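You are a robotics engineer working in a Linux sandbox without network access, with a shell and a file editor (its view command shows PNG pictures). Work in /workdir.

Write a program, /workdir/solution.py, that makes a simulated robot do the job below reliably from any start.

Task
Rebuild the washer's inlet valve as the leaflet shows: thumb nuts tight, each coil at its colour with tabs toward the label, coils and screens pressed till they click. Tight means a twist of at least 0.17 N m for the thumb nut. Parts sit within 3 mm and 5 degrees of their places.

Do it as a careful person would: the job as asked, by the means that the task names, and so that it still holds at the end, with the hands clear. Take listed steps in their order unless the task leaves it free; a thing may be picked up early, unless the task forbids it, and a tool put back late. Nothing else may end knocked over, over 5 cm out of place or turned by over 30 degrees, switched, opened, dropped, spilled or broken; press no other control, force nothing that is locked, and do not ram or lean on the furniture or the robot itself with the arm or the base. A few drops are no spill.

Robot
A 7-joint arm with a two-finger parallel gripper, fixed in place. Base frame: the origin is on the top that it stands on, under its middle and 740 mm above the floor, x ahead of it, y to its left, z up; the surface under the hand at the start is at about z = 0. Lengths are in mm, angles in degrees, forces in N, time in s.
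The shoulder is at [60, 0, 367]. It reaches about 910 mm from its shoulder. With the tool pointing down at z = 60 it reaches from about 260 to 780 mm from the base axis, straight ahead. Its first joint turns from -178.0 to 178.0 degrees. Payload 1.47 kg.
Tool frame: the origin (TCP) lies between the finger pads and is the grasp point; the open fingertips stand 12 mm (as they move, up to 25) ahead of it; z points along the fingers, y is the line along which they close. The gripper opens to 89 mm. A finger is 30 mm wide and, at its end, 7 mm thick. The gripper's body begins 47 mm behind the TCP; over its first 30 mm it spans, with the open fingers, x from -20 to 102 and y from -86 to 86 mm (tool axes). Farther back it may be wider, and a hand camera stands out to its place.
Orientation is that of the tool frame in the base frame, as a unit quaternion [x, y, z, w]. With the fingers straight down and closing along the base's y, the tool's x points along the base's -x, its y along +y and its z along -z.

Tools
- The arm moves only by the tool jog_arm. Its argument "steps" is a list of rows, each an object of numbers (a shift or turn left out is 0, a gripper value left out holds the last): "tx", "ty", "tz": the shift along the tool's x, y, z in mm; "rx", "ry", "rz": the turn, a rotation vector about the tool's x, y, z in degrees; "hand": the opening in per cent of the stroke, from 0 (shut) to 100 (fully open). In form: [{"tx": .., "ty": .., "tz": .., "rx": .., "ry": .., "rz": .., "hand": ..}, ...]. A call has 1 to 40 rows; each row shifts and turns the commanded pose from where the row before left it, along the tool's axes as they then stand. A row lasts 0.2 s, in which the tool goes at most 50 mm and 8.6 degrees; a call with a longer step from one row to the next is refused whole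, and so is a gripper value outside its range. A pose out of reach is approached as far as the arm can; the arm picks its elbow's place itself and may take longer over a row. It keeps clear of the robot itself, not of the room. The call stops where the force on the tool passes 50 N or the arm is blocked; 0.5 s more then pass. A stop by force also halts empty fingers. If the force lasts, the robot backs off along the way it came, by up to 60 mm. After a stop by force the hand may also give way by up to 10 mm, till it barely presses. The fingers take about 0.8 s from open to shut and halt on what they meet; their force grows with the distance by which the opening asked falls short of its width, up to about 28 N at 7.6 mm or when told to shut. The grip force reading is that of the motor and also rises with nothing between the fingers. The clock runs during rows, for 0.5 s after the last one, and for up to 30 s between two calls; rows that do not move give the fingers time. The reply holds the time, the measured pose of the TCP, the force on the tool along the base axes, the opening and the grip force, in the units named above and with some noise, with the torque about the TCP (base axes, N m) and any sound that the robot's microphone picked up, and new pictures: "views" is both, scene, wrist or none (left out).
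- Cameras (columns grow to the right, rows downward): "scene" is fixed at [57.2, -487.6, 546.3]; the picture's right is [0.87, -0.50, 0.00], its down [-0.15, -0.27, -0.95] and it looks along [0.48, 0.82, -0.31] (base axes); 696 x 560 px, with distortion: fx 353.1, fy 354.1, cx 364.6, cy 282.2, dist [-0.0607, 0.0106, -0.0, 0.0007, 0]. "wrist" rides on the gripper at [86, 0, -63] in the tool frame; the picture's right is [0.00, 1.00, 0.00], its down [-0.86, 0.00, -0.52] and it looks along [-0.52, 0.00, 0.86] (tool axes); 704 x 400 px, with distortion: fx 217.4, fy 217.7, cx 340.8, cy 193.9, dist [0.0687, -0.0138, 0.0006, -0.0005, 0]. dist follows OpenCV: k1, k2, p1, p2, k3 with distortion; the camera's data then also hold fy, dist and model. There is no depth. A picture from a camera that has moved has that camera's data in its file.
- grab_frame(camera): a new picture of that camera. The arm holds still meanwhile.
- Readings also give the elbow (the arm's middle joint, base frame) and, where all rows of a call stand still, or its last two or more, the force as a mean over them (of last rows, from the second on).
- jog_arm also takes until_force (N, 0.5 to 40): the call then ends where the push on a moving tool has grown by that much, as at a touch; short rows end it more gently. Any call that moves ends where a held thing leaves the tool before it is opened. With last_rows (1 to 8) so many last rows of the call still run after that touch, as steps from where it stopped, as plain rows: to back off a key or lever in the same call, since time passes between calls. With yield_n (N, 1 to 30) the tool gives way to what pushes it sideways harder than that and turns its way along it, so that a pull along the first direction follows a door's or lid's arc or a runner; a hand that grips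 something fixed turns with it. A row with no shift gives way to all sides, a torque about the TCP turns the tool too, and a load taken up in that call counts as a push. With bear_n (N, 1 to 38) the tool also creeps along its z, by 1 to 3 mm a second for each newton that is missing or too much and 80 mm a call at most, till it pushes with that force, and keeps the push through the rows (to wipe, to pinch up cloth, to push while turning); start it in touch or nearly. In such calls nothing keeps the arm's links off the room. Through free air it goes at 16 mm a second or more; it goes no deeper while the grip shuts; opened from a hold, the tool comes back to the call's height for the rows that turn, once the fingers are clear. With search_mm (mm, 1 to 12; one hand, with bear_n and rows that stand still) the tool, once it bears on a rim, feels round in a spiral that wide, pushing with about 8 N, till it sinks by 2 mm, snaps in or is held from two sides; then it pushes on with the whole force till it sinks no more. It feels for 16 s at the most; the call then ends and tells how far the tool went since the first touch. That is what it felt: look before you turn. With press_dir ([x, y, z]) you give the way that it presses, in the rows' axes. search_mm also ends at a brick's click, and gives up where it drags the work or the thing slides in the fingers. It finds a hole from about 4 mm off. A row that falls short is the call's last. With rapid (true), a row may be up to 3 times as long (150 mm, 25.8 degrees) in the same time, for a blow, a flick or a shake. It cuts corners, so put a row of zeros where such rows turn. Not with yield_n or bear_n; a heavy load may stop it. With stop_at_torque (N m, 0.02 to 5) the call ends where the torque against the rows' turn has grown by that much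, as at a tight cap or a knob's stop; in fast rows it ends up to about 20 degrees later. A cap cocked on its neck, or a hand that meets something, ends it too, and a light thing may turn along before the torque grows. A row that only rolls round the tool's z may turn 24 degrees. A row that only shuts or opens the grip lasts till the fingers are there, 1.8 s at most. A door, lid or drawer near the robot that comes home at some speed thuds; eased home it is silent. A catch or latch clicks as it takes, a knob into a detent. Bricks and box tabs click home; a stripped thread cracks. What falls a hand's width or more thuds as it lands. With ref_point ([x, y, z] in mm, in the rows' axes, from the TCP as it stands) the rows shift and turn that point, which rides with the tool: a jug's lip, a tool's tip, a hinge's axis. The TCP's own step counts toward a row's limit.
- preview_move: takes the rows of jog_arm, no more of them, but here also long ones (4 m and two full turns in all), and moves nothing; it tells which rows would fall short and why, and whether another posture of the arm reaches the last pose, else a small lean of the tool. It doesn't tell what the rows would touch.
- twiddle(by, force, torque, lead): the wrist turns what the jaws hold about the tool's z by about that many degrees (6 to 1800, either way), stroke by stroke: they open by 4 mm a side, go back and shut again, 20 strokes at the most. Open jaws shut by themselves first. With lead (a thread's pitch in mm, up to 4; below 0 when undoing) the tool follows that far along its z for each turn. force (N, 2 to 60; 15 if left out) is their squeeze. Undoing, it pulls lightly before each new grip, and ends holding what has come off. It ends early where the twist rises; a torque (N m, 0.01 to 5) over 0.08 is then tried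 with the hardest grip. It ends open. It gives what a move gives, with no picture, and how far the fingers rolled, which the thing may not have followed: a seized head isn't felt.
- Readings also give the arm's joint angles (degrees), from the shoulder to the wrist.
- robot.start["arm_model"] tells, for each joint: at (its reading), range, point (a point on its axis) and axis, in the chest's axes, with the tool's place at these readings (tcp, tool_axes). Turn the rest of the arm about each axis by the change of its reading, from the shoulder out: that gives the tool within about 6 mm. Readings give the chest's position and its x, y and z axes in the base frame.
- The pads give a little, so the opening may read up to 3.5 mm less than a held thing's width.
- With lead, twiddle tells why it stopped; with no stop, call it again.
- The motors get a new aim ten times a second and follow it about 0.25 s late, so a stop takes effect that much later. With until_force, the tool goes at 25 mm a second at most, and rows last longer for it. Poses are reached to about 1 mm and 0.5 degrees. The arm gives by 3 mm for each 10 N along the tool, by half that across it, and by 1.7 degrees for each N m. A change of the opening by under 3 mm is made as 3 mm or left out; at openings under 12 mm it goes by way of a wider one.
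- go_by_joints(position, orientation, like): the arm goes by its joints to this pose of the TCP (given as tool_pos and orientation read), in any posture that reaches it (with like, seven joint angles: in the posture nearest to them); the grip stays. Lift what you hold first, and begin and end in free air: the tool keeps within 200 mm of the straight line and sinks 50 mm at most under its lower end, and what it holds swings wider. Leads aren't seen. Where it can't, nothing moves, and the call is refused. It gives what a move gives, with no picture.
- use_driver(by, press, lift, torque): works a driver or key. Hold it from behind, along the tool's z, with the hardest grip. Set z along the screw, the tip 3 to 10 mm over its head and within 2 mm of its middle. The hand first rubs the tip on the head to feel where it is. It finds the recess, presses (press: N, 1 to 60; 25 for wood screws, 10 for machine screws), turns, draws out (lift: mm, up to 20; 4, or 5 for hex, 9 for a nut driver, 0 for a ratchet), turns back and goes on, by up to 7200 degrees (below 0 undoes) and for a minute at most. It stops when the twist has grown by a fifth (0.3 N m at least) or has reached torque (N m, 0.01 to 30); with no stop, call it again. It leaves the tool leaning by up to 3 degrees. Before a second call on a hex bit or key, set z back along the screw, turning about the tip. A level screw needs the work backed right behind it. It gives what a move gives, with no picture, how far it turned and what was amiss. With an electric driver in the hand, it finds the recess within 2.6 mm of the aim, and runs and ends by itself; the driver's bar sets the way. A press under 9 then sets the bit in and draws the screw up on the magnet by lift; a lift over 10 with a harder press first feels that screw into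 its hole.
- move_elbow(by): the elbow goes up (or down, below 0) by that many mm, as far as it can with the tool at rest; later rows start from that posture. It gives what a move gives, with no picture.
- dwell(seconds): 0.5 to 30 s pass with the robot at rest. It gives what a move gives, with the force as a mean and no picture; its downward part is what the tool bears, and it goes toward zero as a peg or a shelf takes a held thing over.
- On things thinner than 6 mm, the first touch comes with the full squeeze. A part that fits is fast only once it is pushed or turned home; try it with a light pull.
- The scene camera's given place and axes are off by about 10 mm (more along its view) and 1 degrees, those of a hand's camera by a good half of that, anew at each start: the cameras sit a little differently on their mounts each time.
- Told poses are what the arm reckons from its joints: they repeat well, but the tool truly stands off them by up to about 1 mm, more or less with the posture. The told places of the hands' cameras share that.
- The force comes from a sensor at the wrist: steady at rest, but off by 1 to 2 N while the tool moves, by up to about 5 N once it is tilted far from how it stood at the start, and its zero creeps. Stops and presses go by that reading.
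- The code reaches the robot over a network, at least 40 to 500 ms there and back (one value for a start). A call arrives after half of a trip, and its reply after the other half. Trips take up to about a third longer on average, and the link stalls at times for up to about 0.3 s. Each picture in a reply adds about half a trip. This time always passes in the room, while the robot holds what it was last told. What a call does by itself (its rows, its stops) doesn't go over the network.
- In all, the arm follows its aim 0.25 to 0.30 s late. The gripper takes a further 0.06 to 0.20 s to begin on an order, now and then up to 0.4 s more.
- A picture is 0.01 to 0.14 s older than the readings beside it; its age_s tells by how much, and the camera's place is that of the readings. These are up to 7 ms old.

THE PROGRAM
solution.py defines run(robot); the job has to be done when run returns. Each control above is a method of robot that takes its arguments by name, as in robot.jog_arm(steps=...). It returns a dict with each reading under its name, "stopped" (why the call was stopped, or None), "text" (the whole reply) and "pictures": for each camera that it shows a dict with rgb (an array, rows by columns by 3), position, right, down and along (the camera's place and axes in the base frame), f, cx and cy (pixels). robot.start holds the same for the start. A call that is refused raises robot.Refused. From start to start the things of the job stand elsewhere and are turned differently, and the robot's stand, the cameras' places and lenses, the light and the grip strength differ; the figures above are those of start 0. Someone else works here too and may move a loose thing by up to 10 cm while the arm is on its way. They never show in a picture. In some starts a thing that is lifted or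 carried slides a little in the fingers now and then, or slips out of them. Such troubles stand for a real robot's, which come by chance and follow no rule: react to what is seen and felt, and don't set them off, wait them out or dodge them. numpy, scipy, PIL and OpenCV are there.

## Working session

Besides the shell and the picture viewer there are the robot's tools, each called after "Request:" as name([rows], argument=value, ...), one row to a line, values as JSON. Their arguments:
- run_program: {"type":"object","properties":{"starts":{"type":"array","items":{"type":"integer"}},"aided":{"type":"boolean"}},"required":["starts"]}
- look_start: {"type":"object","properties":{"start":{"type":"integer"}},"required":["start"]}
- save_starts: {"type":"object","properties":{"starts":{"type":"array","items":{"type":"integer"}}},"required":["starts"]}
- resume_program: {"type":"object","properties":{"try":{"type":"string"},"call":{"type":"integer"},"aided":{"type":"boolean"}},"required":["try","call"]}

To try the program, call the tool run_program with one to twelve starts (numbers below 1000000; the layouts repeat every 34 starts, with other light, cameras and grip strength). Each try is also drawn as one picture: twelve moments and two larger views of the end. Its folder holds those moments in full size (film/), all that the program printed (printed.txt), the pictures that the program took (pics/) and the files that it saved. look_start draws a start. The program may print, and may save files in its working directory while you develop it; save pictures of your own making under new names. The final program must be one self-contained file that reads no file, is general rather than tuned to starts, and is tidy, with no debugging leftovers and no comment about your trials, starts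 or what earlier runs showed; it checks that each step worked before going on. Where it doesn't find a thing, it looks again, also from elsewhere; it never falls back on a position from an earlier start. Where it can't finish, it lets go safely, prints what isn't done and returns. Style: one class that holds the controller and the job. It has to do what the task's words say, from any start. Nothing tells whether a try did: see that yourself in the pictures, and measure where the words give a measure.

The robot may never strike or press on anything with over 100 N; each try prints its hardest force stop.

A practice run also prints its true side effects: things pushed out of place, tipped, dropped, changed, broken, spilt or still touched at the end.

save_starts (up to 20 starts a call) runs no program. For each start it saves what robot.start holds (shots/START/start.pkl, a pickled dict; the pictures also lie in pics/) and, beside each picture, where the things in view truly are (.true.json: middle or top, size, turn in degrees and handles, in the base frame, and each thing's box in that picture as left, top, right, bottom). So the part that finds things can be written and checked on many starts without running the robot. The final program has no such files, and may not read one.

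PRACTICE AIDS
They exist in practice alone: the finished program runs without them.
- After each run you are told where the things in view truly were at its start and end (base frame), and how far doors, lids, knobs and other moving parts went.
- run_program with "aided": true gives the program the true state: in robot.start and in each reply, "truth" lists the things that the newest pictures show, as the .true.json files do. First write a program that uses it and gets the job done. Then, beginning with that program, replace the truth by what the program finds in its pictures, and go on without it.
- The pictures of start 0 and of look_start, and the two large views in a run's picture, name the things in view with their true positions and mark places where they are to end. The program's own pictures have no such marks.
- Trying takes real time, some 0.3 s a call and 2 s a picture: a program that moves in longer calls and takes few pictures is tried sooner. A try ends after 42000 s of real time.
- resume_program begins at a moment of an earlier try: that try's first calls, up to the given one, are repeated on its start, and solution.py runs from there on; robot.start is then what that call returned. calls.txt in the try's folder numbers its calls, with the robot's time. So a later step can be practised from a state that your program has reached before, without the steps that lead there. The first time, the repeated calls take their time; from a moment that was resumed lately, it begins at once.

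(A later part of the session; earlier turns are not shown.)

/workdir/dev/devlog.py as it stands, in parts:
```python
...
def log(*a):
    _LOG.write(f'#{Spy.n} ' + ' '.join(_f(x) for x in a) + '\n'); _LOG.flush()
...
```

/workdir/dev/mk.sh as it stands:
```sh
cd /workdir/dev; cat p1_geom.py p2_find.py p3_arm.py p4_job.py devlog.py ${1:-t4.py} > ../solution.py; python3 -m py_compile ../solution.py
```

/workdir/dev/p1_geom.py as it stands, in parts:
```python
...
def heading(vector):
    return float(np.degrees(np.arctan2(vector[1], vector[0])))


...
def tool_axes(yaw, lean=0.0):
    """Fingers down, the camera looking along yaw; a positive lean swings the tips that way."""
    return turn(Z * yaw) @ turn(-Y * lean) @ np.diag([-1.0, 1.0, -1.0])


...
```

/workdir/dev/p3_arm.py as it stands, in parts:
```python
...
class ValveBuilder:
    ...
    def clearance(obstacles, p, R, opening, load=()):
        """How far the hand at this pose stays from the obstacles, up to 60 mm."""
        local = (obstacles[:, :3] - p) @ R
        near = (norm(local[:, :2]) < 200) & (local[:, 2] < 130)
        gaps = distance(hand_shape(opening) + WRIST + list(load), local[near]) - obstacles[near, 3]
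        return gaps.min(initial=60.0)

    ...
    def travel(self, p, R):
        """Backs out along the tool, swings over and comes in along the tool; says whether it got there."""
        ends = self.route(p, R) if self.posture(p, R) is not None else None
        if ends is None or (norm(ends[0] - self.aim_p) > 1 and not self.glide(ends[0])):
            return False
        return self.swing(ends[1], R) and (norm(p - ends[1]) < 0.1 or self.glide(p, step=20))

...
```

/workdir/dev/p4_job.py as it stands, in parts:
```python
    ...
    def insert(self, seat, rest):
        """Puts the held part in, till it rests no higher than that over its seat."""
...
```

```bash
cd /workdir/dev && cat p4_job.py && cat devlog.py && cat t4.py && cat off.py
```

```text
    def read_label(self):
        """The colour that the label gives each of the three places."""
        for view in self.views_of(self.valve.p, product((230,), (0, 70, -70, 140), (-25,))):
            patches = np.array([grid(x + spread(12, 3), LABEL_Y + spread(3, 1.5), [LABEL_Z]) for x in CUPS])
            colours = sample(view.rgb, project(view, patches @ self.valve.R.T + self.valve.p))
            shares = {colour: has_tint(colours, colour, 0.22).mean(1) for colour in COLOURS}
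            log('label', shares)
            for order in permutations(COLOURS):
                if min(shares[colour][i] for i, colour in enumerate(order)) > 0.5:
                    return order
        raise RuntimeError("the label can't be read")

    # ----------------------------------------------------------------------- finding parts

    def candidates(self, view, kinds, centre, radius):
        """The loose parts of these kinds that a picture seems to show around centre, likeliest first."""
        found, kept = [], []
        for kind in kinds:
            level = self.valve.p[2] + HANDLING[kind].tray_z
            found += detect(view, kind, np.r_[centre[:2], level], radius, self.assembly())
        for score, part in sorted(found, key=lambda item: -item[0] - 0.3 * (HANDLING[item[1].kind].ways > 0)):
            beside_tall = norm((self.tall - part.p)[:, :2]).min(initial=99) < 25
            if score > 0.42 and not beside_tall and not any(overlap(part, other) for other in kept + [self.valve]):
                kept.append(part)
                log('   cand', score, part)
        return kept

    def take_stock(self, centre, roll):
        """Looks around centre from close by and brings the list of loose parts up to date."""
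        centre = np.r_[centre[:2], self.valve.p[2]]
        for view in self.views_of(centre, product((250, 330), (roll, 0, 50, -50), (-20, -30, -5, 10))):
            fresh = self.candidates(view, HANDLING, centre, 170)
            self.loose = fresh + [part for part in self.loose if not any(overlap(part, new) for new in fresh) and (
                norm(part.p - centre) > 150 or not unobstructed(view, part.p[None])[0])]
            return

    def places_to_search(self, kind):
        """Where a part may be: where one was missed, where one shows from high up, then all round the valve."""
        if kind in self.missed:
            yield self.missed.pop(kind)
        for view in self.views_of(self.valve.p, [(450, roll, -22) for roll in (90, -90, 0)]):
            yield from (part.p for part in self.candidates(view, [kind], self.valve.p, 480)[:3])
        for radius, bearing in product((220, 400), range(0, 360, 45)):
            yield self.valve.p + turn(Z * bearing) @ X * radius

    def find(self, kind):
        """A loose part of that kind."""
        places, rolls = self.places_to_search(kind), cycle((0, 40, -40))
        while not (known := [part for part in self.loose if part.kind == kind]):
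            place = next(places, None)
            if place is None:
                raise LookupError(f"no {kind} is to be found")
            self.take_stock(place, next(rolls))
        return min(known, key=lambda part: norm(part.p - self.valve.p))

    # ----------------------------------------------------------------------- planning grips

    @staticmethod
    def grip_point(part, R, offset=0.0):
        """Where the TCP goes to grip a standing part, offset from the pads' middle toward their low corners."""
        handling, low_side = HANDLING[part.kind], -np.sign(R[2, 0]) * R[:, 0]
        corner_drop = min(9.5, 15 - offset) * abs(R[2, 0] / R[2, 2])
        tips = part.p + part.R[:, 2] * (handling.grip_z + corner_drop) - offset * low_side
        return tips - R[:, 2] * tip_reach(handling.width)

    def ranked(self, poses, opening, obstacles):
        """Those of the poses (p, R, handicap) that have room and are in reach, the roomy and upright ones first."""
        costs = []
        for p, R, handicap in poses:
            room = self.clearance(obstacles, p, R, opening)
            roll = abs(wrap(heading(R[:, 1]) - 90 - heading(self.shoulder - p)))
            cost = handicap + angle_between(R[:, 2], -Z) + 0.03 * roll + 0.7 * max(0, 10 - room)
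            costs.append(cost if room > 0 else np.inf)
        for i in np.argsort(costs):
            p, R, _ = poses[i]
            way = [p - back * R[:, 2] for back in (0, 90, 110, 130)] + [p + 45 * Z]
            if costs[i] < np.inf and all(self.posture(at, R, 4) is not None for at in way):
                yield p, R

    def seatings(self, held, seat):
        """The tool's poses that put a part, held like this, just over its seat."""
        seat, ways = placed(seat, self.valve.p, self.valve.R), HANDLING[seat.kind].ways or 12
        axes = [seat.R @ turn(Z * 360 * i / ways) @ held.R.T for i in range(ways)]
        poses = [(seat.p + 8 * Z - R @ held.p, R, 0) for R in axes]
        return self.ranked(poses, HANDLING[seat.kind].width + 10, self.obstacles())

    def grips(self, part, seat):
        """The tool's poses that grip a part so that it can then be seated."""
        handling = HANDLING[part.kind]
        yaws = heading(part.R[:, 0]) + np.array([0, 180]) if handling.ways else \
            heading(self.shoulder - part.p) + spread(140, 20)
        offsets = (0, 9) if part.kind in ("diaphragm", "screen") else (0,)
        poses = [(self.grip_point(part, tool_axes(yaw, lean), offset), tool_axes(yaw, lean),
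                  (7 - abs(lean)) * offset / 30) for yaw, lean, offset in product(yaws, spread(27, 3), offsets)]
        for p, R in self.ranked(poses, handling.width + 16, self.obstacles()):
            if next(self.seatings(relative(part, p, R), seat), None):
                yield p, R

    # ----------------------------------------------------------------------- picking

    def approach(self, part, seat):
        """Brings the open hand to 45 mm from a grip on the part."""
        for p, R in islice(self.grips(part, seat), 6):
            log('grip', p, turn_of(R @ np.diag([-1, 1, -1.])), R[:, 2])
            if self.travel(p - 110 * R[:, 2], R):
                if "fall short" not in self.robot.preview_move(steps=self.rows_to(p, R, 15))["text"]:
                    self.set_opening(HANDLING[part.kind].width + 16)
                    if self.glide(p - 45 * R[:, 2], step=20):
                        return relative(part, p, R)
        raise RuntimeError(f"the hand can't get at the {part.kind}")

    def sight(self, views, part, span):
        """A standing part fitted to pictures; the last one must show it within span of where it was."""
        ways = HANDLING[part.kind].ways
        yaws = (grid([0, 90, 180, 270], spread(4, 2)).sum(1) if span > 5 else [0]) if ways else [0]
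        shifts = grid(spread(span, 0.7), spread(span, 0.7), [0])
        log('yaws', np.array([edge_scores(views[-1], spun(part, Z * yaw), shifts, self.loose, 3).max() for yaw in yaws]).reshape(-1, 5).max(1)) if len(yaws) > 1 else 0
        part = best_shift(views[-1], [spun(part, Z * yaw) for yaw in yaws], shifts, self.loose)
        part = fit(views[-1:], part, [3, 3, 0], [0, 0, 3 * (ways > 0)], self.loose)
        score = (likeness if len(views) == 1 else edge_score)(views[-1], part, self.loose)
        log('sight', score, edge_score(views[-1], part, self.loose), part)
        if score < 0.33:
            raise RuntimeError(f"the {part.kind} isn't where it was")
        return fit(views, part, [5, 5, 5 * (len(views) > 1)], [0, 0, 3 * (ways > 0)], self.loose,
                   reaches=(4, 3, 2, 1.5, 1.25))

    def pick(self, part, seat):
        """Takes a loose part up, looking at it twice on the way down."""
        handling = HANDLING[part.kind]
        self.loose = [other for other in self.loose if other is not part]
        self.missed[part.kind] = part.p
        grip = self.approach(part, seat)
        views = []
        for span, back in ((8, 18), (3, 0), (2, 0)):
            views.append(self.look())
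            before, part = part, self.sight(views, part, span)
            log('sighted', part); truth(part.kind, part.p)
            spin = turn_of(part.R @ before.R.T)[2]
            if abs(wrap(spin * max(handling.ways, 1))) > 20:
                self.loose.append(part)
                raise RuntimeError(f"the {part.kind} stands another way round")
            R = turn(Z * wrap(2 * spin) / 2) @ self.aim_R
            goal = part.p - R @ grip.p + back * Z
            if not self.glide(goal, R, step=5, until_force=5) and norm(self.p - goal) > 2.5:
                raise RuntimeError(f"something is in the way to the {part.kind}")
        self.set_opening(handling.width - 9)
        held = relative(part, self.p, self.R)
        self.held = held._replace(p=held.p * [1, 0, 1])
        self.check_grip()
        self.look(); log('REF', self.opening, self.in_hand()[0]); truth(part.kind, part.p)
        self.glide(self.aim_p + 20 * Z, step=5)
        self.check_grip()
        del self.missed[part.kind]

    def check_grip(self):
        """Makes sure that the fingers still hold the part."""
        if abs(self.opening - HANDLING[self.held.kind].width) > 3.5:
            kind, self.held = self.held.kind, None
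            self.missed[kind] = self.p
            raise RuntimeError(f"the {kind} isn't in the fingers")

    # ----------------------------------------------------------------------- seating

    def watch_held(self, view):
        """Finds how the part now sits in the fingers."""
        was = self.in_hand()[0]
        kept = fit([view], was, [0.5, 0.3, 0], [0.2, 0.3, 0.2], axes=self.R)
        guesses = [spun(was, self.R[:, 1] * angle) for angle in spread(24, 4)]
        slid = best_shift(view, guesses, grid(spread(10, 1), [0], spread(10, 1)) @ self.R.T)
        slid = fit([view], slid, [3, 0.3, 3], [0.2, 5, 0.2], axes=self.R)
        log('held', *[(edge_score(view, t), (t.p - was.p) @ self.R, turn_of(t.R @ was.R.T) @ self.R) for t in (kept, slid)], edge_score(view, was), was); truth(was.kind, was.p)
        now = slid if edge_score(view, slid) > edge_score(view, kept) + 9 else was
        self.held = relative(now, self.p, self.R)

    def watch_valve(self, view):
        """Finds the valve anew from close by."""
        valve, score = match_valve(view, self.valve, 6, 2, self.fitted, self.in_hand())
        if score < 0.4:
            raise RuntimeError("the valve isn't where it was")
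        level = Thing("valve", np.r_[valve.p[:2], self.valve.p[2]], turn(Z * heading(valve.R[:, 0])))
        others = [placed(part, level.p, level.R) for part in self.fitted] + self.in_hand()
        valve = fit([view], level, [2, 2, 0], [0, 0, 1], others)
        log('valve', score, valve.p - self.valve.p, turn_of(valve.R @ self.valve.R.T)[2])
        self.valve = valve

    def seat_pose(self, seat):
        """The tool's pose, turned as little as may be, that has the held part on its seat."""
        seat, now, ways = placed(seat, self.valve.p, self.valve.R), self.aim_R @ self.held.R, HANDLING[seat.kind].ways
        off = turn_of(now @ seat.R.T)[2]
        R = turn(Z * (off - (wrap(off * ways) / ways if ways else 0))) @ seat.R @ self.held.R.T
        return seat.p - R @ self.held.p, R

    def line_up(self, seat):
        """Brings the held part just over its seat, going by a picture of both."""
        rise = (HANDLING[seat.kind].entry + 10) * Z
        for p, R in islice(self.seatings(self.held, seat), 3):
            arrived = self.travel(p + rise, R)
            self.check_grip()
            if arrived:
                break
        else:
            raise RuntimeError(f"the {seat.kind} can't be brought to its seat")
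        for _ in range(4):
            view = self.look()
            self.check_grip()
            self.watch_held(view)
            self.watch_valve(view)
            p, R = self.seat_pose(seat)
            close = norm(p + rise - self.p) < 2
            self.glide(p + rise, R, step=5)
            if close:
                return

    def lower(self, seat, force, beyond):
        """Lowers the held part till it meets that force; gives its height over the seat."""
        p, R = self.seat_pose(seat)
        self.glide(p - beyond * Z, R, step=1.5, until_force=force)
        log('lower', force, self.p - p, self.reply['force'], self.reply.get('heard'))
        self.check_grip()
        return self.p[2] - p[2]

    def insert(self, seat, rest):
        """Puts the held part in, till it rests no higher than that over its seat."""
        self.line_up(seat)
        if self.lower(seat, 4, 4) > rest:
            self.note(self.robot.jog_arm(steps=[{}] * 3, bear_n=6, search_mm=3, press_dir=(-Z @ self.R).tolist()))
            log('search', self.reply['text'])
            self.adopt_pose()
            self.check_grip()
            if self.p[2] - self.seat_pose(seat)[0][2] > rest:
                raise RuntimeError(f"the {seat.kind} doesn't go in")

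    def press(self, seat):
        """Presses the held part, harder each time, till it clicks."""
        for force in (20, 30, 38, 40):
            self.lower(seat, force, 2 + 0.4 * force)
            if re.search("snap|click", str(self.reply.get("heard"))):
                self.glide(self.seat_pose(seat)[0], step=3)
                return
        raise RuntimeError(f"the {seat.kind} doesn't click")

    def release(self, rise=30.0):
        self.set_opening(self.opening + 10)
        self.held = None
        self.glide(self.aim_p + rise * Z, step=10)

    def tighten(self, seat):
        """Runs the nut that stands on its stud down till it is tight."""
        nut = placed(seat, self.valve.p + 5 * Z, self.valve.R)
        p, obstacles = self.grip_point(nut, tool_axes(0)), self.obstacles()
        start = heading(self.shoulder - p)
        room = {roll: self.clearance(obstacles, p + 10 * Z, tool_axes(start + roll), 31) for roll in range(-160, 161, 20)}
        log('room', room)
        R = tool_axes(start)
        if not (self.travel(p + 20 * Z, R) and self.glide(p, step=4, until_force=4)):
            raise RuntimeError("the hand can't get at the thumb nut")
        for _ in range(4):
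            self.note(self.robot.twiddle(by=1080, lead=0.8, torque=0.24, force=15))
            log('twiddle', self.reply['text'][:300], heading(self.R[:, 0]) - heading(R[:, 0]))
            self.adopt_pose()
            if "torque asked" in str(self.reply["stopped"]):
                self.glide(self.aim_p + 30 * Z, step=10)
                return
        raise RuntimeError("the thumb nut doesn't come tight")

    def check_seat(self, seat):
        """Makes sure that the part is seen on its seat."""
        view, part = self.look(), placed(seat, self.valve.p, self.valve.R)
        others = self.assembly()[1:]
        seen = fit([view], part, [2, 2, 2], [3, 3, 3 * (HANDLING[seat.kind].ways > 0)], others)
        log('seat', seat.kind, edge_score(view, part, others), edge_score(view, seen, others), tint_score(view, seen, others), (seen.p - part.p) @ self.valve.R, turn_of(seen.R @ part.R.T), part); truth(seat.kind, part.p)

    def install(self, seat):
        """Fetches a part and fits it."""
        if not self.held:
            self.pick(self.find(seat.kind), seat)
        clicks = seat.kind == "screen" or "coil" in seat.kind
        self.insert(seat, 7.5 if seat.kind == "thumb nut" else 4.5 if clicks else 2.2)
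        if clicks:
            self.press(seat)
        self.release()
        if seat.kind == "thumb nut":
            self.tighten(seat)
        self.check_seat(seat)

    def rebuild(self):
        self.spot_valve()
        sets = self.stereo_sets()
        self.map_surroundings(sets)
        self.calibrate()
        self.map_surroundings(sets)
        places = [(kind, x, 0) for kind in ("diaphragm", "guide tube") for x in CUPS] + [("retainer plate", 0, 0)]
        places += [("thumb nut", x, 0) for x in STUDS] + [("screen", x, PORT_Y) for x in PORTS]
        places += [(colour + " coil", x, 0) for colour, x in zip(self.read_label(), CUPS)]
        for kind, x, y in places:
            seat = Thing(kind, np.array([x, y, HANDLING[kind].seat_z]), np.eye(3))
            for _ in range(4):
                try:
                    log('=====', kind, x, time.process_time())
                    self.install(seat)
                    self.fitted.append(seat)
                    break
                except RuntimeError as trouble:
                    log('TROUBLE', trouble); self.look(); truth()
                    self.glide(self.aim_p + 45 * Z, step=5, until_force=6)
                    if not self.held:
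                        self.set_opening(89)
            else:
                raise LookupError(kind)
        self.glide(self.aim_p + 100 * Z)



import pickle, time
_LOG = open('log.txt', 'w')
def _f(a):
    if isinstance(a, Thing): return f'<{a.kind} {_f(a.p)} z{_f(a.R[:,2])} yaw{heading(a.R[:,0]):.1f}>'
    if isinstance(a, np.ndarray): return '[' + ' '.join(f'{x:.2f}' for x in a.ravel()) + ']'
    if isinstance(a, (float, np.floating)): return f'{a:.2f}'
    if isinstance(a, (list, tuple)) and a and not isinstance(a[0], (int,str)): return '(' + ', '.join(_f(x) for x in a) + ')'
    return str(a)
def log(*a):
    _LOG.write(f'#{Spy.n} ' + ' '.join(_f(x) for x in a) + '\n'); _LOG.flush()
class Spy:
    n = 0; job = None
    KNOWN = {'stopped','text','time_s','tool_pos','orientation','force','wrist_torque','gripper_width','finger_force','joint angles','elbow','chest position','chest axes','truth','pictures',"joints allow a turn about the tool's z of",'mean force'}
    def __init__(s, r):
        s.r = r; s.start = r.start; s.Refused = r.Refused; s.f = open('spy.txt', 'w'); s.truth = r.start.get('truth')
    def __getattr__(s, name):
        def call(**k):
            Spy.n += 1
            d = {a: b for a, b in k.items() if a not in ('steps', 'orientation', 'like', 'position')}
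            if 'steps' in k:
                d['n'] = len(k['steps'])
                for key in ('tx','ty','tz','rx','ry','rz'):
                    v = sum(r.get(key, 0) for r in k['steps'])
                    if abs(v) > 0.005: d[key] = round(v, 2)
                h = [round(r['hand']) for r in k['steps'] if 'hand' in r]
                if h: d['hand'] = h[-1]
            if 'position' in k: d['p'] = _f(np.array(k['position']))
            ds = ' '.join(f'{a}={b}' for a, b in d.items())
            try: rep = getattr(s.r, name)(**k)
            except s.r.Refused as x:
                s.f.write(f'#{Spy.n} {name} {ds} REFUSED {x}\n'); s.f.flush(); raise
            extra = {a: b for a, b in rep.items() if a not in s.KNOWN and not a.startswith('stopped in')}
            st = (rep.get('stopped') or '').replace("; the commanded pose now lies on the row's line, as far along as the tool got", '').replace('the force on the tool changed by as much as was asked', 'force')
            s.f.write(f"#{Spy.n} {rep.get('time_s')} {name} {ds} -> {rep.get('tool_pos')} F{rep.get('force')} T{rep.get('wrist_torque')} w{rep.get('gripper_width')} g{rep.get('finger_force')} {st} {extra or ''}" + (f" J{rep.get('joint angles')}" if name in ('go_by_joints','twiddle') else '') + '\n'); s.f.flush()
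            if rep.get('pictures'):
                s.truth = rep.get('truth')
                j = Spy.job
                state = {a: [tuple(t) for t in getattr(j, a)] for a in ('loose', 'fitted')} if j else {}
                if j: state.update(tall=j.tall.astype(np.float16), mount=j.mount, valve=j.valve and tuple(j.valve), held=j.held and tuple(j.held))
                pickle.dump((dict(rep), state), open(f'v{Spy.n:04d}.pkl', 'wb'))
            return rep
        return call
def truth(kind=None,p=None):
    T=[t for t in (Spy.me.truth or []) if kind is None or t['name'].endswith(kind)]
    if p is not None: T=sorted(T,key=lambda t:norm(t['centre']-p))[:1]
    if T: log('      TRUE',' | '.join(f"{t['name']} {t['centre']} y{t.get('yaw')} t{t.get('tilt')} {t.get('foot_top_z')}" for t in T))
def run(robot):
    robot=Spy(robot); Spy.me=robot; b=ValveBuilder(robot); Spy.job=b
    pickle.dump(robot.start.get('truth'),open('truth0.pkl','wb'))
    try: b.rebuild()
    except LookupError as e: log('GAVE UP',e); print('GAVE UP',e)
import pickle,glob,time,sys,os
for f in ("p1_geom.py","p2_find.py"):
    if os.path.exists('/workdir/dev/'+f): exec(open('/workdir/dev/'+f).read())
np.set_printoptions(precision=2,suppress=True,linewidth=170)
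def load(f,mount=None):
    rep,st=pickle.load(open(f,'rb')); m=st['mount'] if mount is None else mount
    v=make_view(rep['pictures']['wrist'],m); v.rep=rep; v.st=st; v.raw=rep['pictures']['wrist']['rgb']
    v.tp=np.array(rep['tool_pos'],float); v.tR=Rotation.from_quat(rep['orientation']).as_matrix()
    v.cover=[(hand_shape(rep['gripper_width']),v.tp,v.tR)]
    return v
def true_things(T):
    z0=[t for t in T if t['name']=='inlet valve body'][0]['foot_top_z'][0]; out=[]
    for t in T:
        k=t['name'].replace('inlet screen','screen')
        if k in SHAPES: out.append(Thing(k,np.r_[t['centre'][:2],z0+(13 if 'plate' in k else 5)],turn(Z*t['yaw'])))
    return out
def draw(v,things,sc=2,box=None):
    im=cv2.resize(np.ascontiguousarray(v.raw[:,:,::-1]),None,fx=sc,fy=sc,interpolation=cv2.INTER_CUBIC)
    for i,t in enumerate(things):
        for p in project(v,seen_edges(v,t)[0]): cv2.circle(im,tuple(np.round((p+.5)*sc-.5).astype(int)),0 if sc<3 else 1,[(255,0,255),(0,255,0),(255,255,0)][i%3],-1)
    if box is not None: x0,y0,x1,y1=(np.maximum(box,0)*sc).astype(int); im=im[y0:y1,x0:x1]
    return im
def tile(ims,cols,out):
    H=max(i.shape[0] for i in ims);W=max(i.shape[1] for i in ims); rows=(len(ims)+cols-1)//cols
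    M=np.zeros((H*rows,W*cols,3),np.uint8)
    for k,i in enumerate(ims): M[k//cols*H:k//cols*H+i.shape[0],k%cols*W:k%cols*W+i.shape[1]]=i
    cv2.imwrite(out,M)
S9=(1,2,3,5,6,11,12,30)
def run9(s):
    fs=sorted(glob.glob(f'/workdir/runs/009_start{s}/v*.pkl')); st=pickle.load(open(fs[-1],'rb'))[1]
    return [load(f,st['mount']) for f in fs],pickle.load(open(f'/workdir/runs/009_start{s}/truth0.pkl','rb')),st
def held_of(v):
    return placed(Thing(*v.st['held']),v.tp,v.tR)
def crop(v,things,sc=4,half=40,over=True):
    u=project(v,middle_of(things[0])[None])[0]
    return draw(v,things if over else [],sc,np.r_[u-half,u+half])
```

```bash
cd /workdir && ls runs | tail -20 && ls runs/012_start52 | head -20 && cut -c1-220 runs/012_start52/log.txt | sed -n 1,120p
```

```text
010_start32
010_start6
011_start35
011_start37
011_start41
011_start45
011_start46
011_start48
011_start52
011_start56
011_start62
011_start64
012_start37
012_start41
012_start45
012_start48
012_start52
012_start56
012_start62
012_start64
calls.txt
film
film.png
log.txt
pics
printed.txt
solution.py
spy.txt
truth0.pkl
v0003.pkl
v0005.pkl
v0007.pkl
v0009.pkl
v0011.pkl
v0013.pkl
v0015.pkl
v0017.pkl
v0019.pkl
v0021.pkl
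v0023.pkl
#3 spot <valve [436.22 254.05 -1.86] z[-0.00 -0.00 1.00] yaw78.5> 0.63
#27 tall 4 2279
#30 match 0.75 <valve [440.39 253.75 -2.05] z[0.00 -0.00 1.00] yaw78.2>
#30 calib 0.61 [0.00 0.00 -0.00 0.14 0.37 0.14] [441.61 252.82 -2.21] [0.00 0.01 78.23] 0.61
#34 match 0.69 <valve [439.45 253.81 -2.23] z[0.01 -0.00 1.00] yaw78.2>
#34 calib 0.50 [-0.28 0.40 0.22 -0.14 0.28 0.44] [440.07 252.50 -1.86] [-0.03 0.14 77.89] 1.73
#38 match 0.74 <valve [441.16 252.23 -2.00] z[0.00 -0.00 1.00] yaw77.8>
#38 calib 0.57 [0.49 -0.75 2.35 -0.16 0.08 0.75] [440.32 252.53 -4.25] [-0.01 0.17 77.51] 2.10
#42 match 0.74 <valve [440.59 252.22 -4.36] z[0.00 0.00 1.00] yaw77.5>
#42 calib 0.74 [0.36 -0.60 2.39 -0.13 0.09 0.73] [440.33 252.42 -4.29] [-0.00 0.19 77.53] 2.41
#46 match 0.77 <valve [439.94 252.53 -4.28] z[0.00 -0.00 1.00] yaw77.5>
#46 calib 0.76 [0.26 -0.70 2.73 -0.10 0.10 0.68] [440.22 252.44 -4.67] [0.02 0.21 77.57] 2.67
#50 match 0.75 <valve [440.43 252.56 -4.54] z[0.00 -0.00 1.00] yaw77.4>
#50 calib 0.75 [0.31 -0.68 2.64 -0.09 0.09 0.80] [440.26 252.46 -4.57] [0.02 0.18 77.43] 2.24
#50 tall 4 2309
#54 label {'red': array([1., 0., 0.]), 'yellow': array([0., 1., 0.]), 'blue': array([0., 0., 1.])}
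#54 ===== diaphragm -40.00 17.20
#57    cand 0.88 <diaphragm [264.68 148.02 0.43] z[0.00 -0.00 1.00] yaw0.0>
#57    cand 0.86 <diaphragm [211.09 134.21 0.43] z[-0.00 -0.00 1.00] yaw0.0>
#57    cand 0.84 <diaphragm [157.62 120.82 0.43] z[0.00 -0.00 1.00] yaw0.0>
#59    cand 0.92 <diaphragm [263.98 148.05 0.43] z[0.00 0.00 1.00] yaw-0.0>
#59    cand 0.88 <diaphragm [210.41 134.46 0.43] z[0.00 0.00 1.00] yaw-0.0>
#59    cand 0.83 <screen [212.62 249.05 0.43] z[0.00 -0.00 1.00] yaw-0.0>
#59    cand 0.78 <diaphragm [156.80 120.87 0.43] z[0.00 -0.00 1.00] yaw0.0>
#59    cand 0.73 <screen [154.16 234.38 0.43] z[0.00 0.00 1.00] yaw-0.0>
#59    cand 0.73 <guide tube [250.45 201.67 0.43] z[0.00 -0.00 1.00] yaw-0.0>
#59    cand 0.69 <guide tube [196.75 188.08 0.43] z[0.00 -0.00 1.00] yaw-0.0>
#59    cand 0.61 <guide tube [143.68 174.70 0.43] z[0.00 -0.00 1.00] yaw-0.0>
#59 grip [263.98 148.05 30.07] [-0.00 -0.00 -143.98] [0.00 0.00 -1.00]
#65 sight 0.90 0.90 <diaphragm [263.94 148.04 0.43] z[0.00 0.00 1.00] yaw-0.0>
#65 sighted <diaphragm [263.93 148.04 0.43] z[0.00 0.00 1.00] yaw-0.0>
#65       TRUE diaphragm [264.0, 148.0, 8.0] y14.0 t0 [2.0, 15.0]
#67 sight 0.88 0.88 <diaphragm [263.76 147.94 0.43] z[0.00 0.00 1.00] yaw-0.0>
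#67 sighted <diaphragm [264.81 148.68 2.06] z[0.00 0.00 1.00] yaw-0.0>
#67       TRUE diaphragm [264.0, 148.0, 8.0] y14.0 t0 [2.0, 15.0]
#69 sight 0.82 0.82 <diaphragm [265.10 148.75 2.06] z[0.00 0.00 1.00] yaw-0.0>
#69 sighted <diaphragm [264.42 148.35 1.26] z[0.00 0.00 1.00] yaw-0.0>
#69       TRUE diaphragm [264.0, 148.0, 8.0] y14.0 t0 [2.0, 15.0]
#72 REF 11.50 <diaphragm [264.34 148.44 1.26] z[0.00 0.00 1.00] yaw0.0>
#72       TRUE diaphragm [264.0, 148.0, 8.0] y14.0 t0 [2.0, 15.0]
#77 held (0.52, [-0.28 0.02 -0.00], [0.00 -0.00 0.00]) (0.52, [-5.96 -0.04 5.76], [-0.00 -0.38 -0.00]) 0.47 <diaphragm [431.68 213.26 61.26] z[0.00 -0.00 1.00] yaw-12.5>
#77       TRUE diaphragm [431.0, 213.0, 68.0] y2.0 t0 [62.0, 75.0]
#77 valve 0.68 [0.02 -0.30 0.00] 0.03
#79 held (0.47, [-0.22 -0.05 -0.00], [-0.00 -0.01 -0.00]) (0.34, [9.77 -0.11 10.47], [-0.00 25.34 0.00]) 0.46 <diaphragm [431.88 213.26 52.76] z[0.00 -0.00 1.00] yaw-12.5>
#79       TRUE diaphragm [432.0, 213.0, 60.0] y2.0 t0 [54.0, 67.0]
#79 valve 0.68 [0.04 0.32 0.00] -0.05
#81 lower 4 [0.58 0.31 1.83] (-0.30, 0.20, 0.80) None
#84 seat diaphragm 0.75 0.78 0.65 [0.24 0.59 -0.41] [0.62 0.93 -0.00] <diaphragm [431.60 213.44 35.43] z[0.00 0.00 1.00] yaw77.4>
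#84       TRUE diaphragm [432.0, 214.0, 43.0] y1.0 t0 [37.0, 50.0]
#84 ===== diaphragm 0.00 25.10
#84 grip [211.63 136.75 30.93] [-6.19 -3.71 -118.02] [-0.05 -0.09 -0.99]
#91 sight 0.85 0.85 <diaphragm [210.78 134.14 0.43] z[0.00 0.00 1.00] yaw-0.0>
#91 sighted <diaphragm [210.80 134.15 0.43] z[0.00 0.00 1.00] yaw-0.0>
#91       TRUE diaphragm [211.0, 135.0, 8.0] y14.0 t0 [2.0, 15.0]
#93 sight 0.70 0.70 <diaphragm [210.63 134.14 0.43] z[0.00 0.00 1.00] yaw-0.0>
#93 sighted <diaphragm [211.25 135.24 1.85] z[0.00 0.00 1.00] yaw-0.0>
#93       TRUE diaphragm [211.0, 135.0, 8.0] y14.0 t0 [2.0, 15.0]
#95 sight 0.39 0.39 <diaphragm [211.50 135.03 1.85] z[0.00 0.00 1.00] yaw-0.0>
#95 sighted <diaphragm [211.25 135.11 1.75] z[0.00 0.00 1.00] yaw-0.0>
#95       TRUE diaphragm [211.0, 135.0, 8.0] y14.0 t0 [2.0, 15.0]
#98 REF 11.50 <diaphragm [211.47 135.00 1.75] z[0.00 0.00 1.00] yaw0.0>
#98       TRUE diaphragm [211.0, 135.0, 8.0] y14.0 t0 [2.0, 15.0]
#103 held (0.37, [-0.36 -0.04 -0.00], [-0.00 0.01 0.00]) (0.40, [-8.09 0.00 -8.57], [0.00 23.75 -0.00]) 0.33 <diaphragm [440.16 253.02 60.95] z[-0.00 -0.00 1.00] yaw-42.6>
#103       TRUE diaphragm [439.0, 253.0, 68.0] y-28.0 t0 [62.0, 75.0]
#103 valve 0.69 [0.02 -0.09 0.00] 0.03
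#105 held (0.33, [-0.09 -0.07 0.00], [-0.00 -0.01 0.00]) (0.29, [12.35 -0.04 7.58], [-0.00 22.21 0.00]) 0.31 <diaphragm [440.26 252.72 52.75] z[-0.00 -0.00 1.00] yaw-42.6>
#105       TRUE diaphragm [439.0, 253.0, 60.0] y-28.0 t0 [53.0, 66.0]
#105 valve 0.69 [0.22 0.02 -0.00] 0.02
#107 lower 4 [0.47 0.45 1.53] (-0.10, -0.10, 0.00) None
#110 seat diaphragm 0.71 0.77 0.69 [0.80 0.41 0.22] [0.28 0.75 -0.00] <diaphragm [440.56 252.41 35.43] z[0.00 -0.00 1.00] yaw77.5>
#110       TRUE diaphragm [440.0, 253.0, 43.0] y-29.0 t0 [37.0, 50.0]
#110 ===== diaphragm 40.00 26.45
#110 grip [164.32 122.38 31.94] [-26.40 -2.63 -166.66] [-0.30 -0.06 -0.95]
#117 sight 0.87 0.87 <diaphragm [156.72 121.13 0.43] z[0.00 -0.00 1.00] yaw-0.0>
#117 sighted <diaphragm [156.75 121.14 0.43] z[0.00 0.00 1.00] yaw-0.0>
#117       TRUE diaphragm [158.0, 121.0, 8.0] y14.0 t0 [2.0, 15.0]
#119 sight 0.87 0.87 <diaphragm [156.38 120.99 0.43] z[0.00 0.00 1.00] yaw-0.0>
#119 sighted <diaphragm [158.56 121.46 2.22] z[0.00 -0.00 1.00] yaw-0.0>
#119       TRUE diaphragm [158.0, 121.0, 8.0] y14.0 t0 [2.0, 15.0]
#121 sight 0.54 0.54 <diaphragm [158.97 121.48 2.22] z[0.00 0.00 1.00] yaw-0.0>
#121 sighted <diaphragm [158.39 121.42 2.00] z[0.00 -0.00 1.00] yaw-0.0>
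#121       TRUE diaphragm [158.0, 121.0, 8.0] y14.0 t0 [2.0, 15.0]
#124 REF 11.20 <diaphragm [158.44 121.17 2.00] z[0.00 -0.00 1.00] yaw0.0>
#124       TRUE diaphragm [158.0, 121.0, 8.0] y14.0 t0 [2.0, 15.0]
#129 held (0.50, [0.30 0.03 0.00], [-0.00 -0.01 0.00]) (0.57, [-3.49 -0.01 3.83], [-0.00 -2.41 0.00]) 0.44 <diaphragm [449.55 291.72 61.31] z[0.00 0.00 1.00] yaw17.2>
#129       TRUE diaphragm [449.0, 292.0, 68.0] y32.0 t0 [62.0, 75.0]
#129 valve 0.68 [-0.29 -0.02 0.00] 0.02
#131 held (0.53, [0.31 -0.01 0.00], [-0.00 -0.01 0.00]) (0.55, [-3.52 -0.06 3.81], [-0.00 -2.63 0.00]) 0.46 <diaphragm [449.25 291.22 53.01] z[0.00 0.00 1.00] yaw17.2>
#131       TRUE diaphragm [449.0, 292.0, 60.0] y32.0 t0 [53.0, 66.0]
#131 valve 0.66 [0.01 -0.11 0.00] 0.03
#133 lower 4 [1.16 0.65 1.97] (0.00, -0.10, 1.20) None
#136 seat diaphragm 0.49 0.53 0.58 [-0.26 0.13 0.50] [2.01 -1.97 -0.02] <diaphragm [448.92 291.33 35.43] z[0.00 0.00 1.00] yaw77.5>
#136       TRUE diaphragm [450.0, 292.0, 43.0] y31.0 t0 [37.0, 50.0]
#136 ===== guide tube -40.00 27.63
#136 grip [250.45 201.67 41.23] [-0.00 -0.00 -133.32] [0.00 0.00 -1.00]
#142 sight 0.75 0.75 <guide tube [250.40 201.38 0.43] z[0.00 0.00 1.00] yaw-0.0>
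#142 sighted <guide tube [250.41 201.38 0.43] z[0.00 0.00 1.00] yaw-0.0>
#142       TRUE guide tube [251.0, 202.0, 22.0] y14.0 t0 [2.0, 42.0]
#144 sight 0.74 0.74 <guide tube [250.55 201.03 0.43] z[0.00 0.00 1.00] yaw-0.0>
#144 sighted <guide tube [250.98 201.67 1.36] z[0.00 0.00 1.00] yaw-0.0>
#144       TRUE guide tube [251.0, 202.0, 22.0] y14.0 t0 [2.0, 42.0]
#146 sight 0.70 0.70 <guide tube [250.91 201.49 1.36] z[0.00 0.00 1.00] yaw-0.0>
#146 sighted <guide tube [250.96 201.58 1.37] z[0.00 -0.00 1.00] yaw-0.0>
#146       TRUE guide tube [251.0, 202.0, 22.0] y14.0 t0 [2.0, 42.0]
#149 REF 10.80 <guide tube [250.58 201.94 1.36] z[0.00 -0.00 1.00] yaw0.0>
#149       TRUE guide tube [251.0, 202.0, 22.0] y14.0 t0 [2.0, 42.0]
#154 held (0.32, [-0.58 -0.11 0.00], [-0.01 -0.00 0.00]) (0.36, [-7.94 -0.08 9.34], [0.01 -3.78 0.00]) 0.25 <guide tube [431.57 213.01 66.46] z[0.00 -0.00 1.00] yaw-12.5>
#154       TRUE guide tube [431.0, 213.0, 87.0] y2.0 t0 [67.0, 107.0]
#154 valve 0.72 [0.04 0.34 0.00] -0.06
#156 held (0.35, [-0.61 0.01 -0.00], [0.01 -0.04 -0.00]) (0.42, [3.95 0.18 8.70], [-0.00 -19.32 -0.00]) 0.28 <guide tube [432.07 213.81 58.66] z[0.00 -0.00 1.00] yaw-12.5>
#156       TRUE guide tube [432.0, 214.0, 79.0] y2.0 t0 [59.0, 99.0]
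#156 valve 0.72 [-0.06 -0.34 0.00] -0.01
#158 lower 4 [0.53 0.28 0.14] (-0.40, 0.00, 0.90) None
#161 seat guide tube 0.61 0.61 1.00 [-0.34 0.01 -0.58] [0.31 -0.09 0.00] <guide tube [431.55 213.24 39.43] z[0.00 0.00 1.00] yaw77.4>
#161       TRUE guide tube [432.0, 213.0, 61.0] y2.0 t0 [41.0, 81.0]
#161 ===== guide tube 0.00 28.74
#161 grip [196.75 188.08 41.23] [-0.00 -0.00 -145.97] [0.00 0.00 -1.00]
#167 sight 0.74 0.74 <guide tube [197.07 187.89 0.43] z[0.00 -0.00 1.00] yaw-0.0>
#167 sighted <guide tube [197.05 187.89 0.43] z[0.00 -0.00 1.00] yaw-0.0>
#167       TRUE guide tube [198.0, 188.0, 22.0] y14.0 t0 [2.0, 42.0]
```

View /workdir/start0/pics/000_wrist.png

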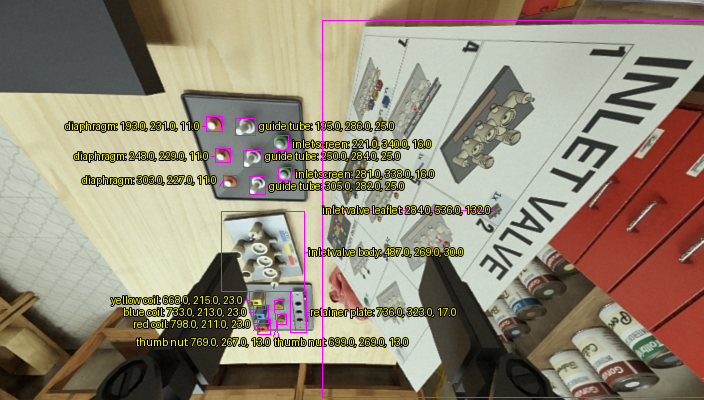

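```bash
cd /workdir && grep -n -E "room|twiddle" runs/012_start52/log.txt | sed 's/np.float64//g' | cut -c1-700; grep -n -B8 -A6 twiddle runs/012_start52/spy.txt | cut -c1-330 | sed -n 1,22p; cat runs/012_start52/printed.txt | head
```

```text
224:#267 room {-160: (13.81005679402461), -140: (17.223428552826608), -120: (17.239427269295746), -100: (14.949213452476563), -80: (8.357057417402883), -60: (6.464857807767934), -40: (8.383831191387834), -20: (6.9187805667991995), 0: (7.52817478151611), 20: (13.81005679402459), 40: (17.223428552826608), 60: (17.239427269295742), 80: (14.94921345247657), 100: (8.357057417402883), 120: (6.464857807767938), 140: (8.383831191387834), 160: (6.9187805667991995)}
225:#272 twiddle time_s: 469.8
235:#273 twiddle time_s: 529.0
245:#274 twiddle time_s: 552.6
277:#301 room {-160: (17.212204459139567), -140: (17.282678695909354), -120: (16.695916992298525), -100: (9.906150908513528), -80: (5.720084164293617), -60: (8.040725041028686), -40: (7.699993251505382), -20: (6.3259138574190645), 0: (11.369813366806358), 20: (17.212204459139564), 40: (17.28267869590935), 60: (16.69591699229852), 80: (9.906150908513535), 100: (5.720084164293617), 120: (8.040725041028686), 140: (7.699993251505387), 160: (6.325913857419063)}
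278:#306 twiddle time_s: 654.4
288:#307 twiddle time_s: 723.6
298:#308 twiddle time_s: 743.4
264-#264 397.3 jog_arm n=1 tx=0.19 ty=-0.33 -> [422.9, 174.4, 100.5] F[-0.2, 0.4, -0.5] T[-0.06, -0.05, 0.02] w22.8 g22.3  
265-#265 400.5 jog_arm until_force=4 n=18 tx=-0.07 ty=0.04 tz=27.0 -> [423.0, 174.6, 83.2] F[0.1, 0.1, -0.1] T[-0.03, -0.02, 0.01] w22.8 g22.3 stopped in row 13: force 
266-#266 401.5 jog_arm n=1 hand=37 -> [423.0, 174.6, 83.1] F[-0.1, 0.2, -0.2] T[-0.03, -0.03, 0.02] w32.9 g0.1  
267-#267 402.7 jog_arm n=3 tx=0.07 ty=-0.04 tz=-30.0 -> [422.7, 174.5, 112.7] F[-0.3, 0.3, -0.4] T[-0.04, -0.06, 0.01] w32.9 g0.0  
268-#268 403.8 jog_arm n=2 tz=-32.23 -> [422.6, 174.6, 145.3] F[0.0, 0.3, -0.5] T[-0.04, -0.02, 0.01] w32.9 g0.0  
269-#269 405.0 go_by_joints p=[422.61 174.66 145.43] -> [422.7, 174.7, 145.2] F[-0.5, 0.6, -0.4] T[-0.09, -0.09, 0.01] w32.9 g0.1   J[24.9, 7.3, 0.8, 143.0, -0.1, 29.5, -0.1]
270-#270 406.2 jog_arm n=3 tz=43.02 -> [422.9, 174.7, 102.4] F[-0.1, 0.2, 0.1] T[-0.03, -0.04, 0.01] w32.9 g0.2  
271-#271 407.8 jog_arm until_force=4 n=5 tz=20.0 -> [422.9, 174.5, 82.0] F[-0.2, 0.4, -0.2] T[-0.05, -0.04, 0.02] w32.9 g0.1  
272:#272 469.8 twiddle by=1080 lead=0.8 torque=0.24 force=15 -> [423.2, 173.8, 80.9] F[-0.2, 0.3, -0.3] T[-0.04, -0.05, 0.01] w34.0 g0.1  {'fingers rolled': 1080.0, 'strokes': 7} J[58.8, 22.0, -28.7, 141.8, 30.7, 20.6, 157.6]
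273:#273 529.0 twiddle by=1080 lead=0.8 torque=0.24 force=15 -> [423.0, 173.3, 80.0] F[-0.3, 0.5, -0.2] T[-0.08, -0.07, 0.01] w34.0 g0.1  {'fingers rolled': 920.0, 'strokes': 6} J[63.1, 23.2, -32.4, 141.6, 34.0, 21.1, 175.4]
274:#274 552.6 twiddle by=1080 lead=0.8 torque=0.24 force=15 -> [422.8, 174.4, 79.9] F[0.1, 0.7, -0.6] T[-0.1, -0.01, 0.0] w34.0 g0.0 the twist at the wrist rose to the torque asked for {'fingers rolled': 132.0, 'strokes': 3} J[48.8, 20.3, -19.8, 142.6, 21.7, 18.6, 118.9]
275-#275 553.8 jog_arm n=3 tx=-0.39 ty=-0.28 tz=-30.0 -> [422.7, 173.4, 109.9] F[-0.2, 0.7, -0.7] T[-0.11, -0.05, 0.0] w34.0 g0.1  
276-#276 554.6 jog_arm views=wrist n=1 -> [422.8, 173.5, 109.7] F[0.0, 0.8, -0.9] T[-0.11, -0.03, 0.0] w34.0 g0.0  
277-#277 556.0 jog_arm n=2 tz=-35.53 -> [422.4, 174.1, 145.5] F[-0.7, 1.0, -0.2] T[-0.14, -0.13, 0.0] w34.0 g0.1  
278-#278 559.3 go_by_joints p=[695.21 312.33 145.43] -> [695.8, 312.3, 145.0] F[0.0, 0.6, -0.3] T[-0.1, -0.02, 0.0] w34.0 g0.0   J[26.0, 59.0, 0.4, 57.8, -0.6, 60.0, 0.3]
279-#279 560.1 jog_arm n=1 tz=1.21 -> [695.6, 312.4, 143.9] F[0.0, 0.5, -0.2] T[-0.08, -0.01, 0.01] w34.0 g0.0  
280-#280 None preview_move n=8 tz=110.0 -> None FNone TNone wNone gNone  {'every row is in reach': ''}
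--
298-#298 582.3 jog_arm n=1 tx=0.12 ty=-0.25 tz=0.01 -> [457.3, 329.6, 101.1] F[-0.4, 1.2, -0.7] T[-0.18, -0.08, 0.0] w22.8 g24.8  
299-#299 585.5 jog_arm until_force=4 n=18 tx=-1.48 ty=-0.07 tz=26.96 -> [457.4, 330.2, 84.7] F[-0.1, 0.9, -0.4] T[-0.11, -0.06, 0.01] w22.8 g25.0 stopped in row 13: force 
300-#300 586.7 jog_arm n=1 hand=37 -> [457.3, 330.2, 84.6] F[-0.2, 0.9, -0.5] T[-0.13, -0.06, 0.0] w32.9 g0.1  
301-#301 587.9 jog_arm n=3 tx=1.64 ty=0.08 tz=-29.95 -> [457.2, 329.8, 115.1] F[-0.6, 1.1, -0.5] T[-0.16, -0.12, -0.01] w32.9 g0.1  
```

View /workdir/runs/012_start52/film.png

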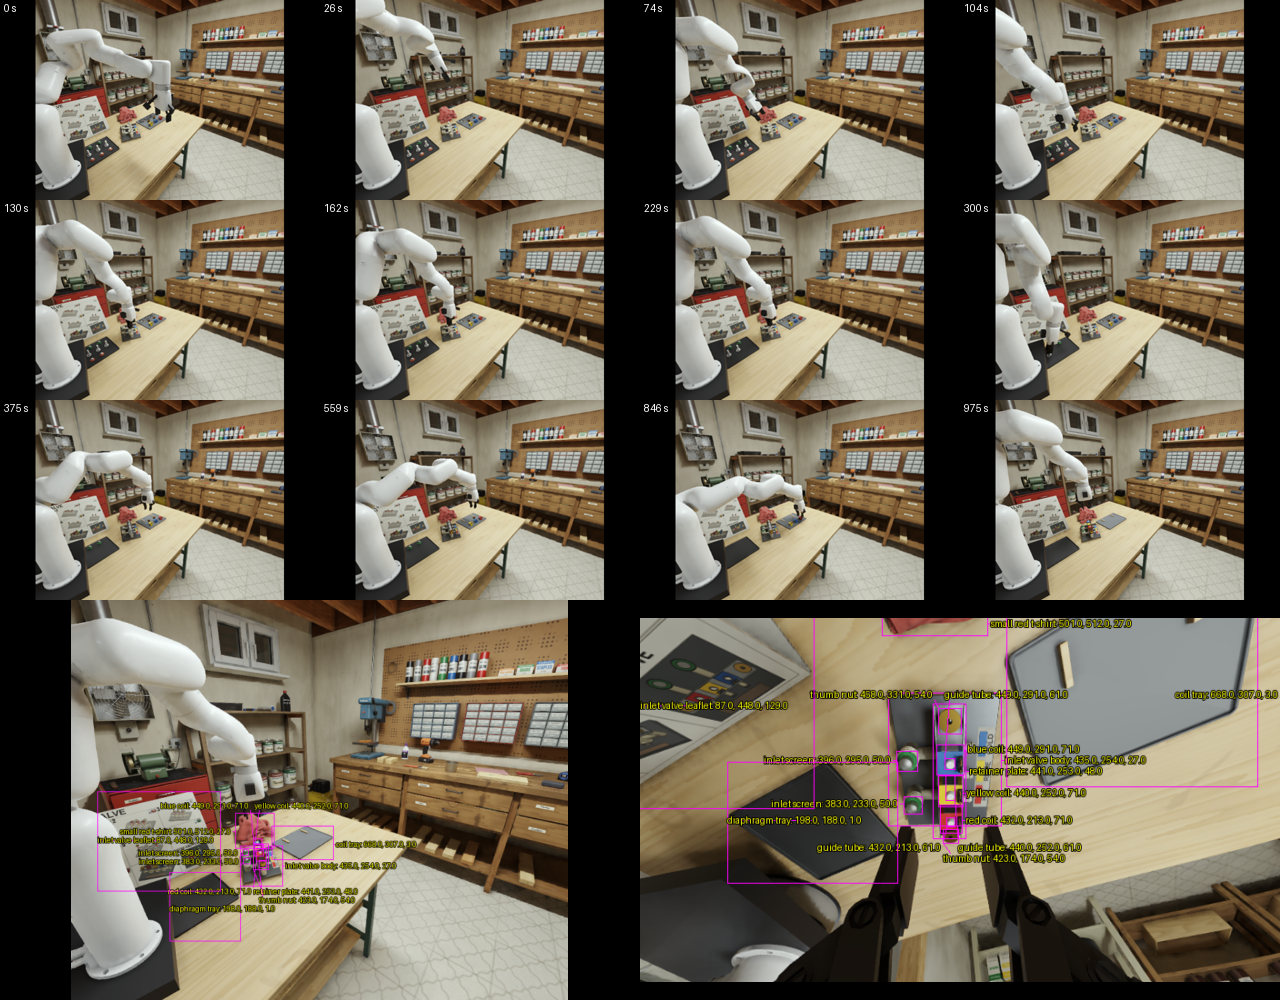

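```bash
cd /workdir/dev && python3 - <<'E'
s=open('p4_job.py').read()
s=s.replace("self.insert(seat, 7.5 if seat.kind == \"thumb nut\" else 4.5 if clicks else 2.2)","self.insert(seat, {'thumb nut': 8.5, 'diaphragm': 4.2, 'guide tube': 1.8, 'retainer plate': 2.2}.get(seat.kind, 4.5))")
old=s[s.index("        start = heading(self.shoulder - p)\n"):s.index("        if not (self.travel(p + 20 * Z, R)")]
new='''        facing = heading(self.shoulder - p)

        def merit(roll):
            room = [self.clearance(obstacles, p + 10 * Z, tool_axes(facing + roll - swept), 31)
                    for swept in range(0, 181, 15)]
            return min(*room, 4) - 0.01 * abs(roll - 80)

        log('room', [round(float(merit(r)), 1) for r in range(0, 161, 20)])
        R = tool_axes(facing + max(range(0, 161, 20), key=merit))
'''
s=s.replace(old,new)
s=s.replace("log('twiddle', self.reply['text'][:300], heading(self.R[:, 0]) - heading(R[:, 0]))","log('twiddle', self.reply['stopped'], self.reply.get('fingers rolled'), self.p - p, heading(self.R[:, 0]) - heading(R[:, 0]))")
open('p4_job.py','w').write(s)
E
sh mk.sh; free -g; nproc
```

```text
               total        used        free      shared  buff/cache   available
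Mem:               3           0           3           0           0           3
Swap:              0           0           0
2
```

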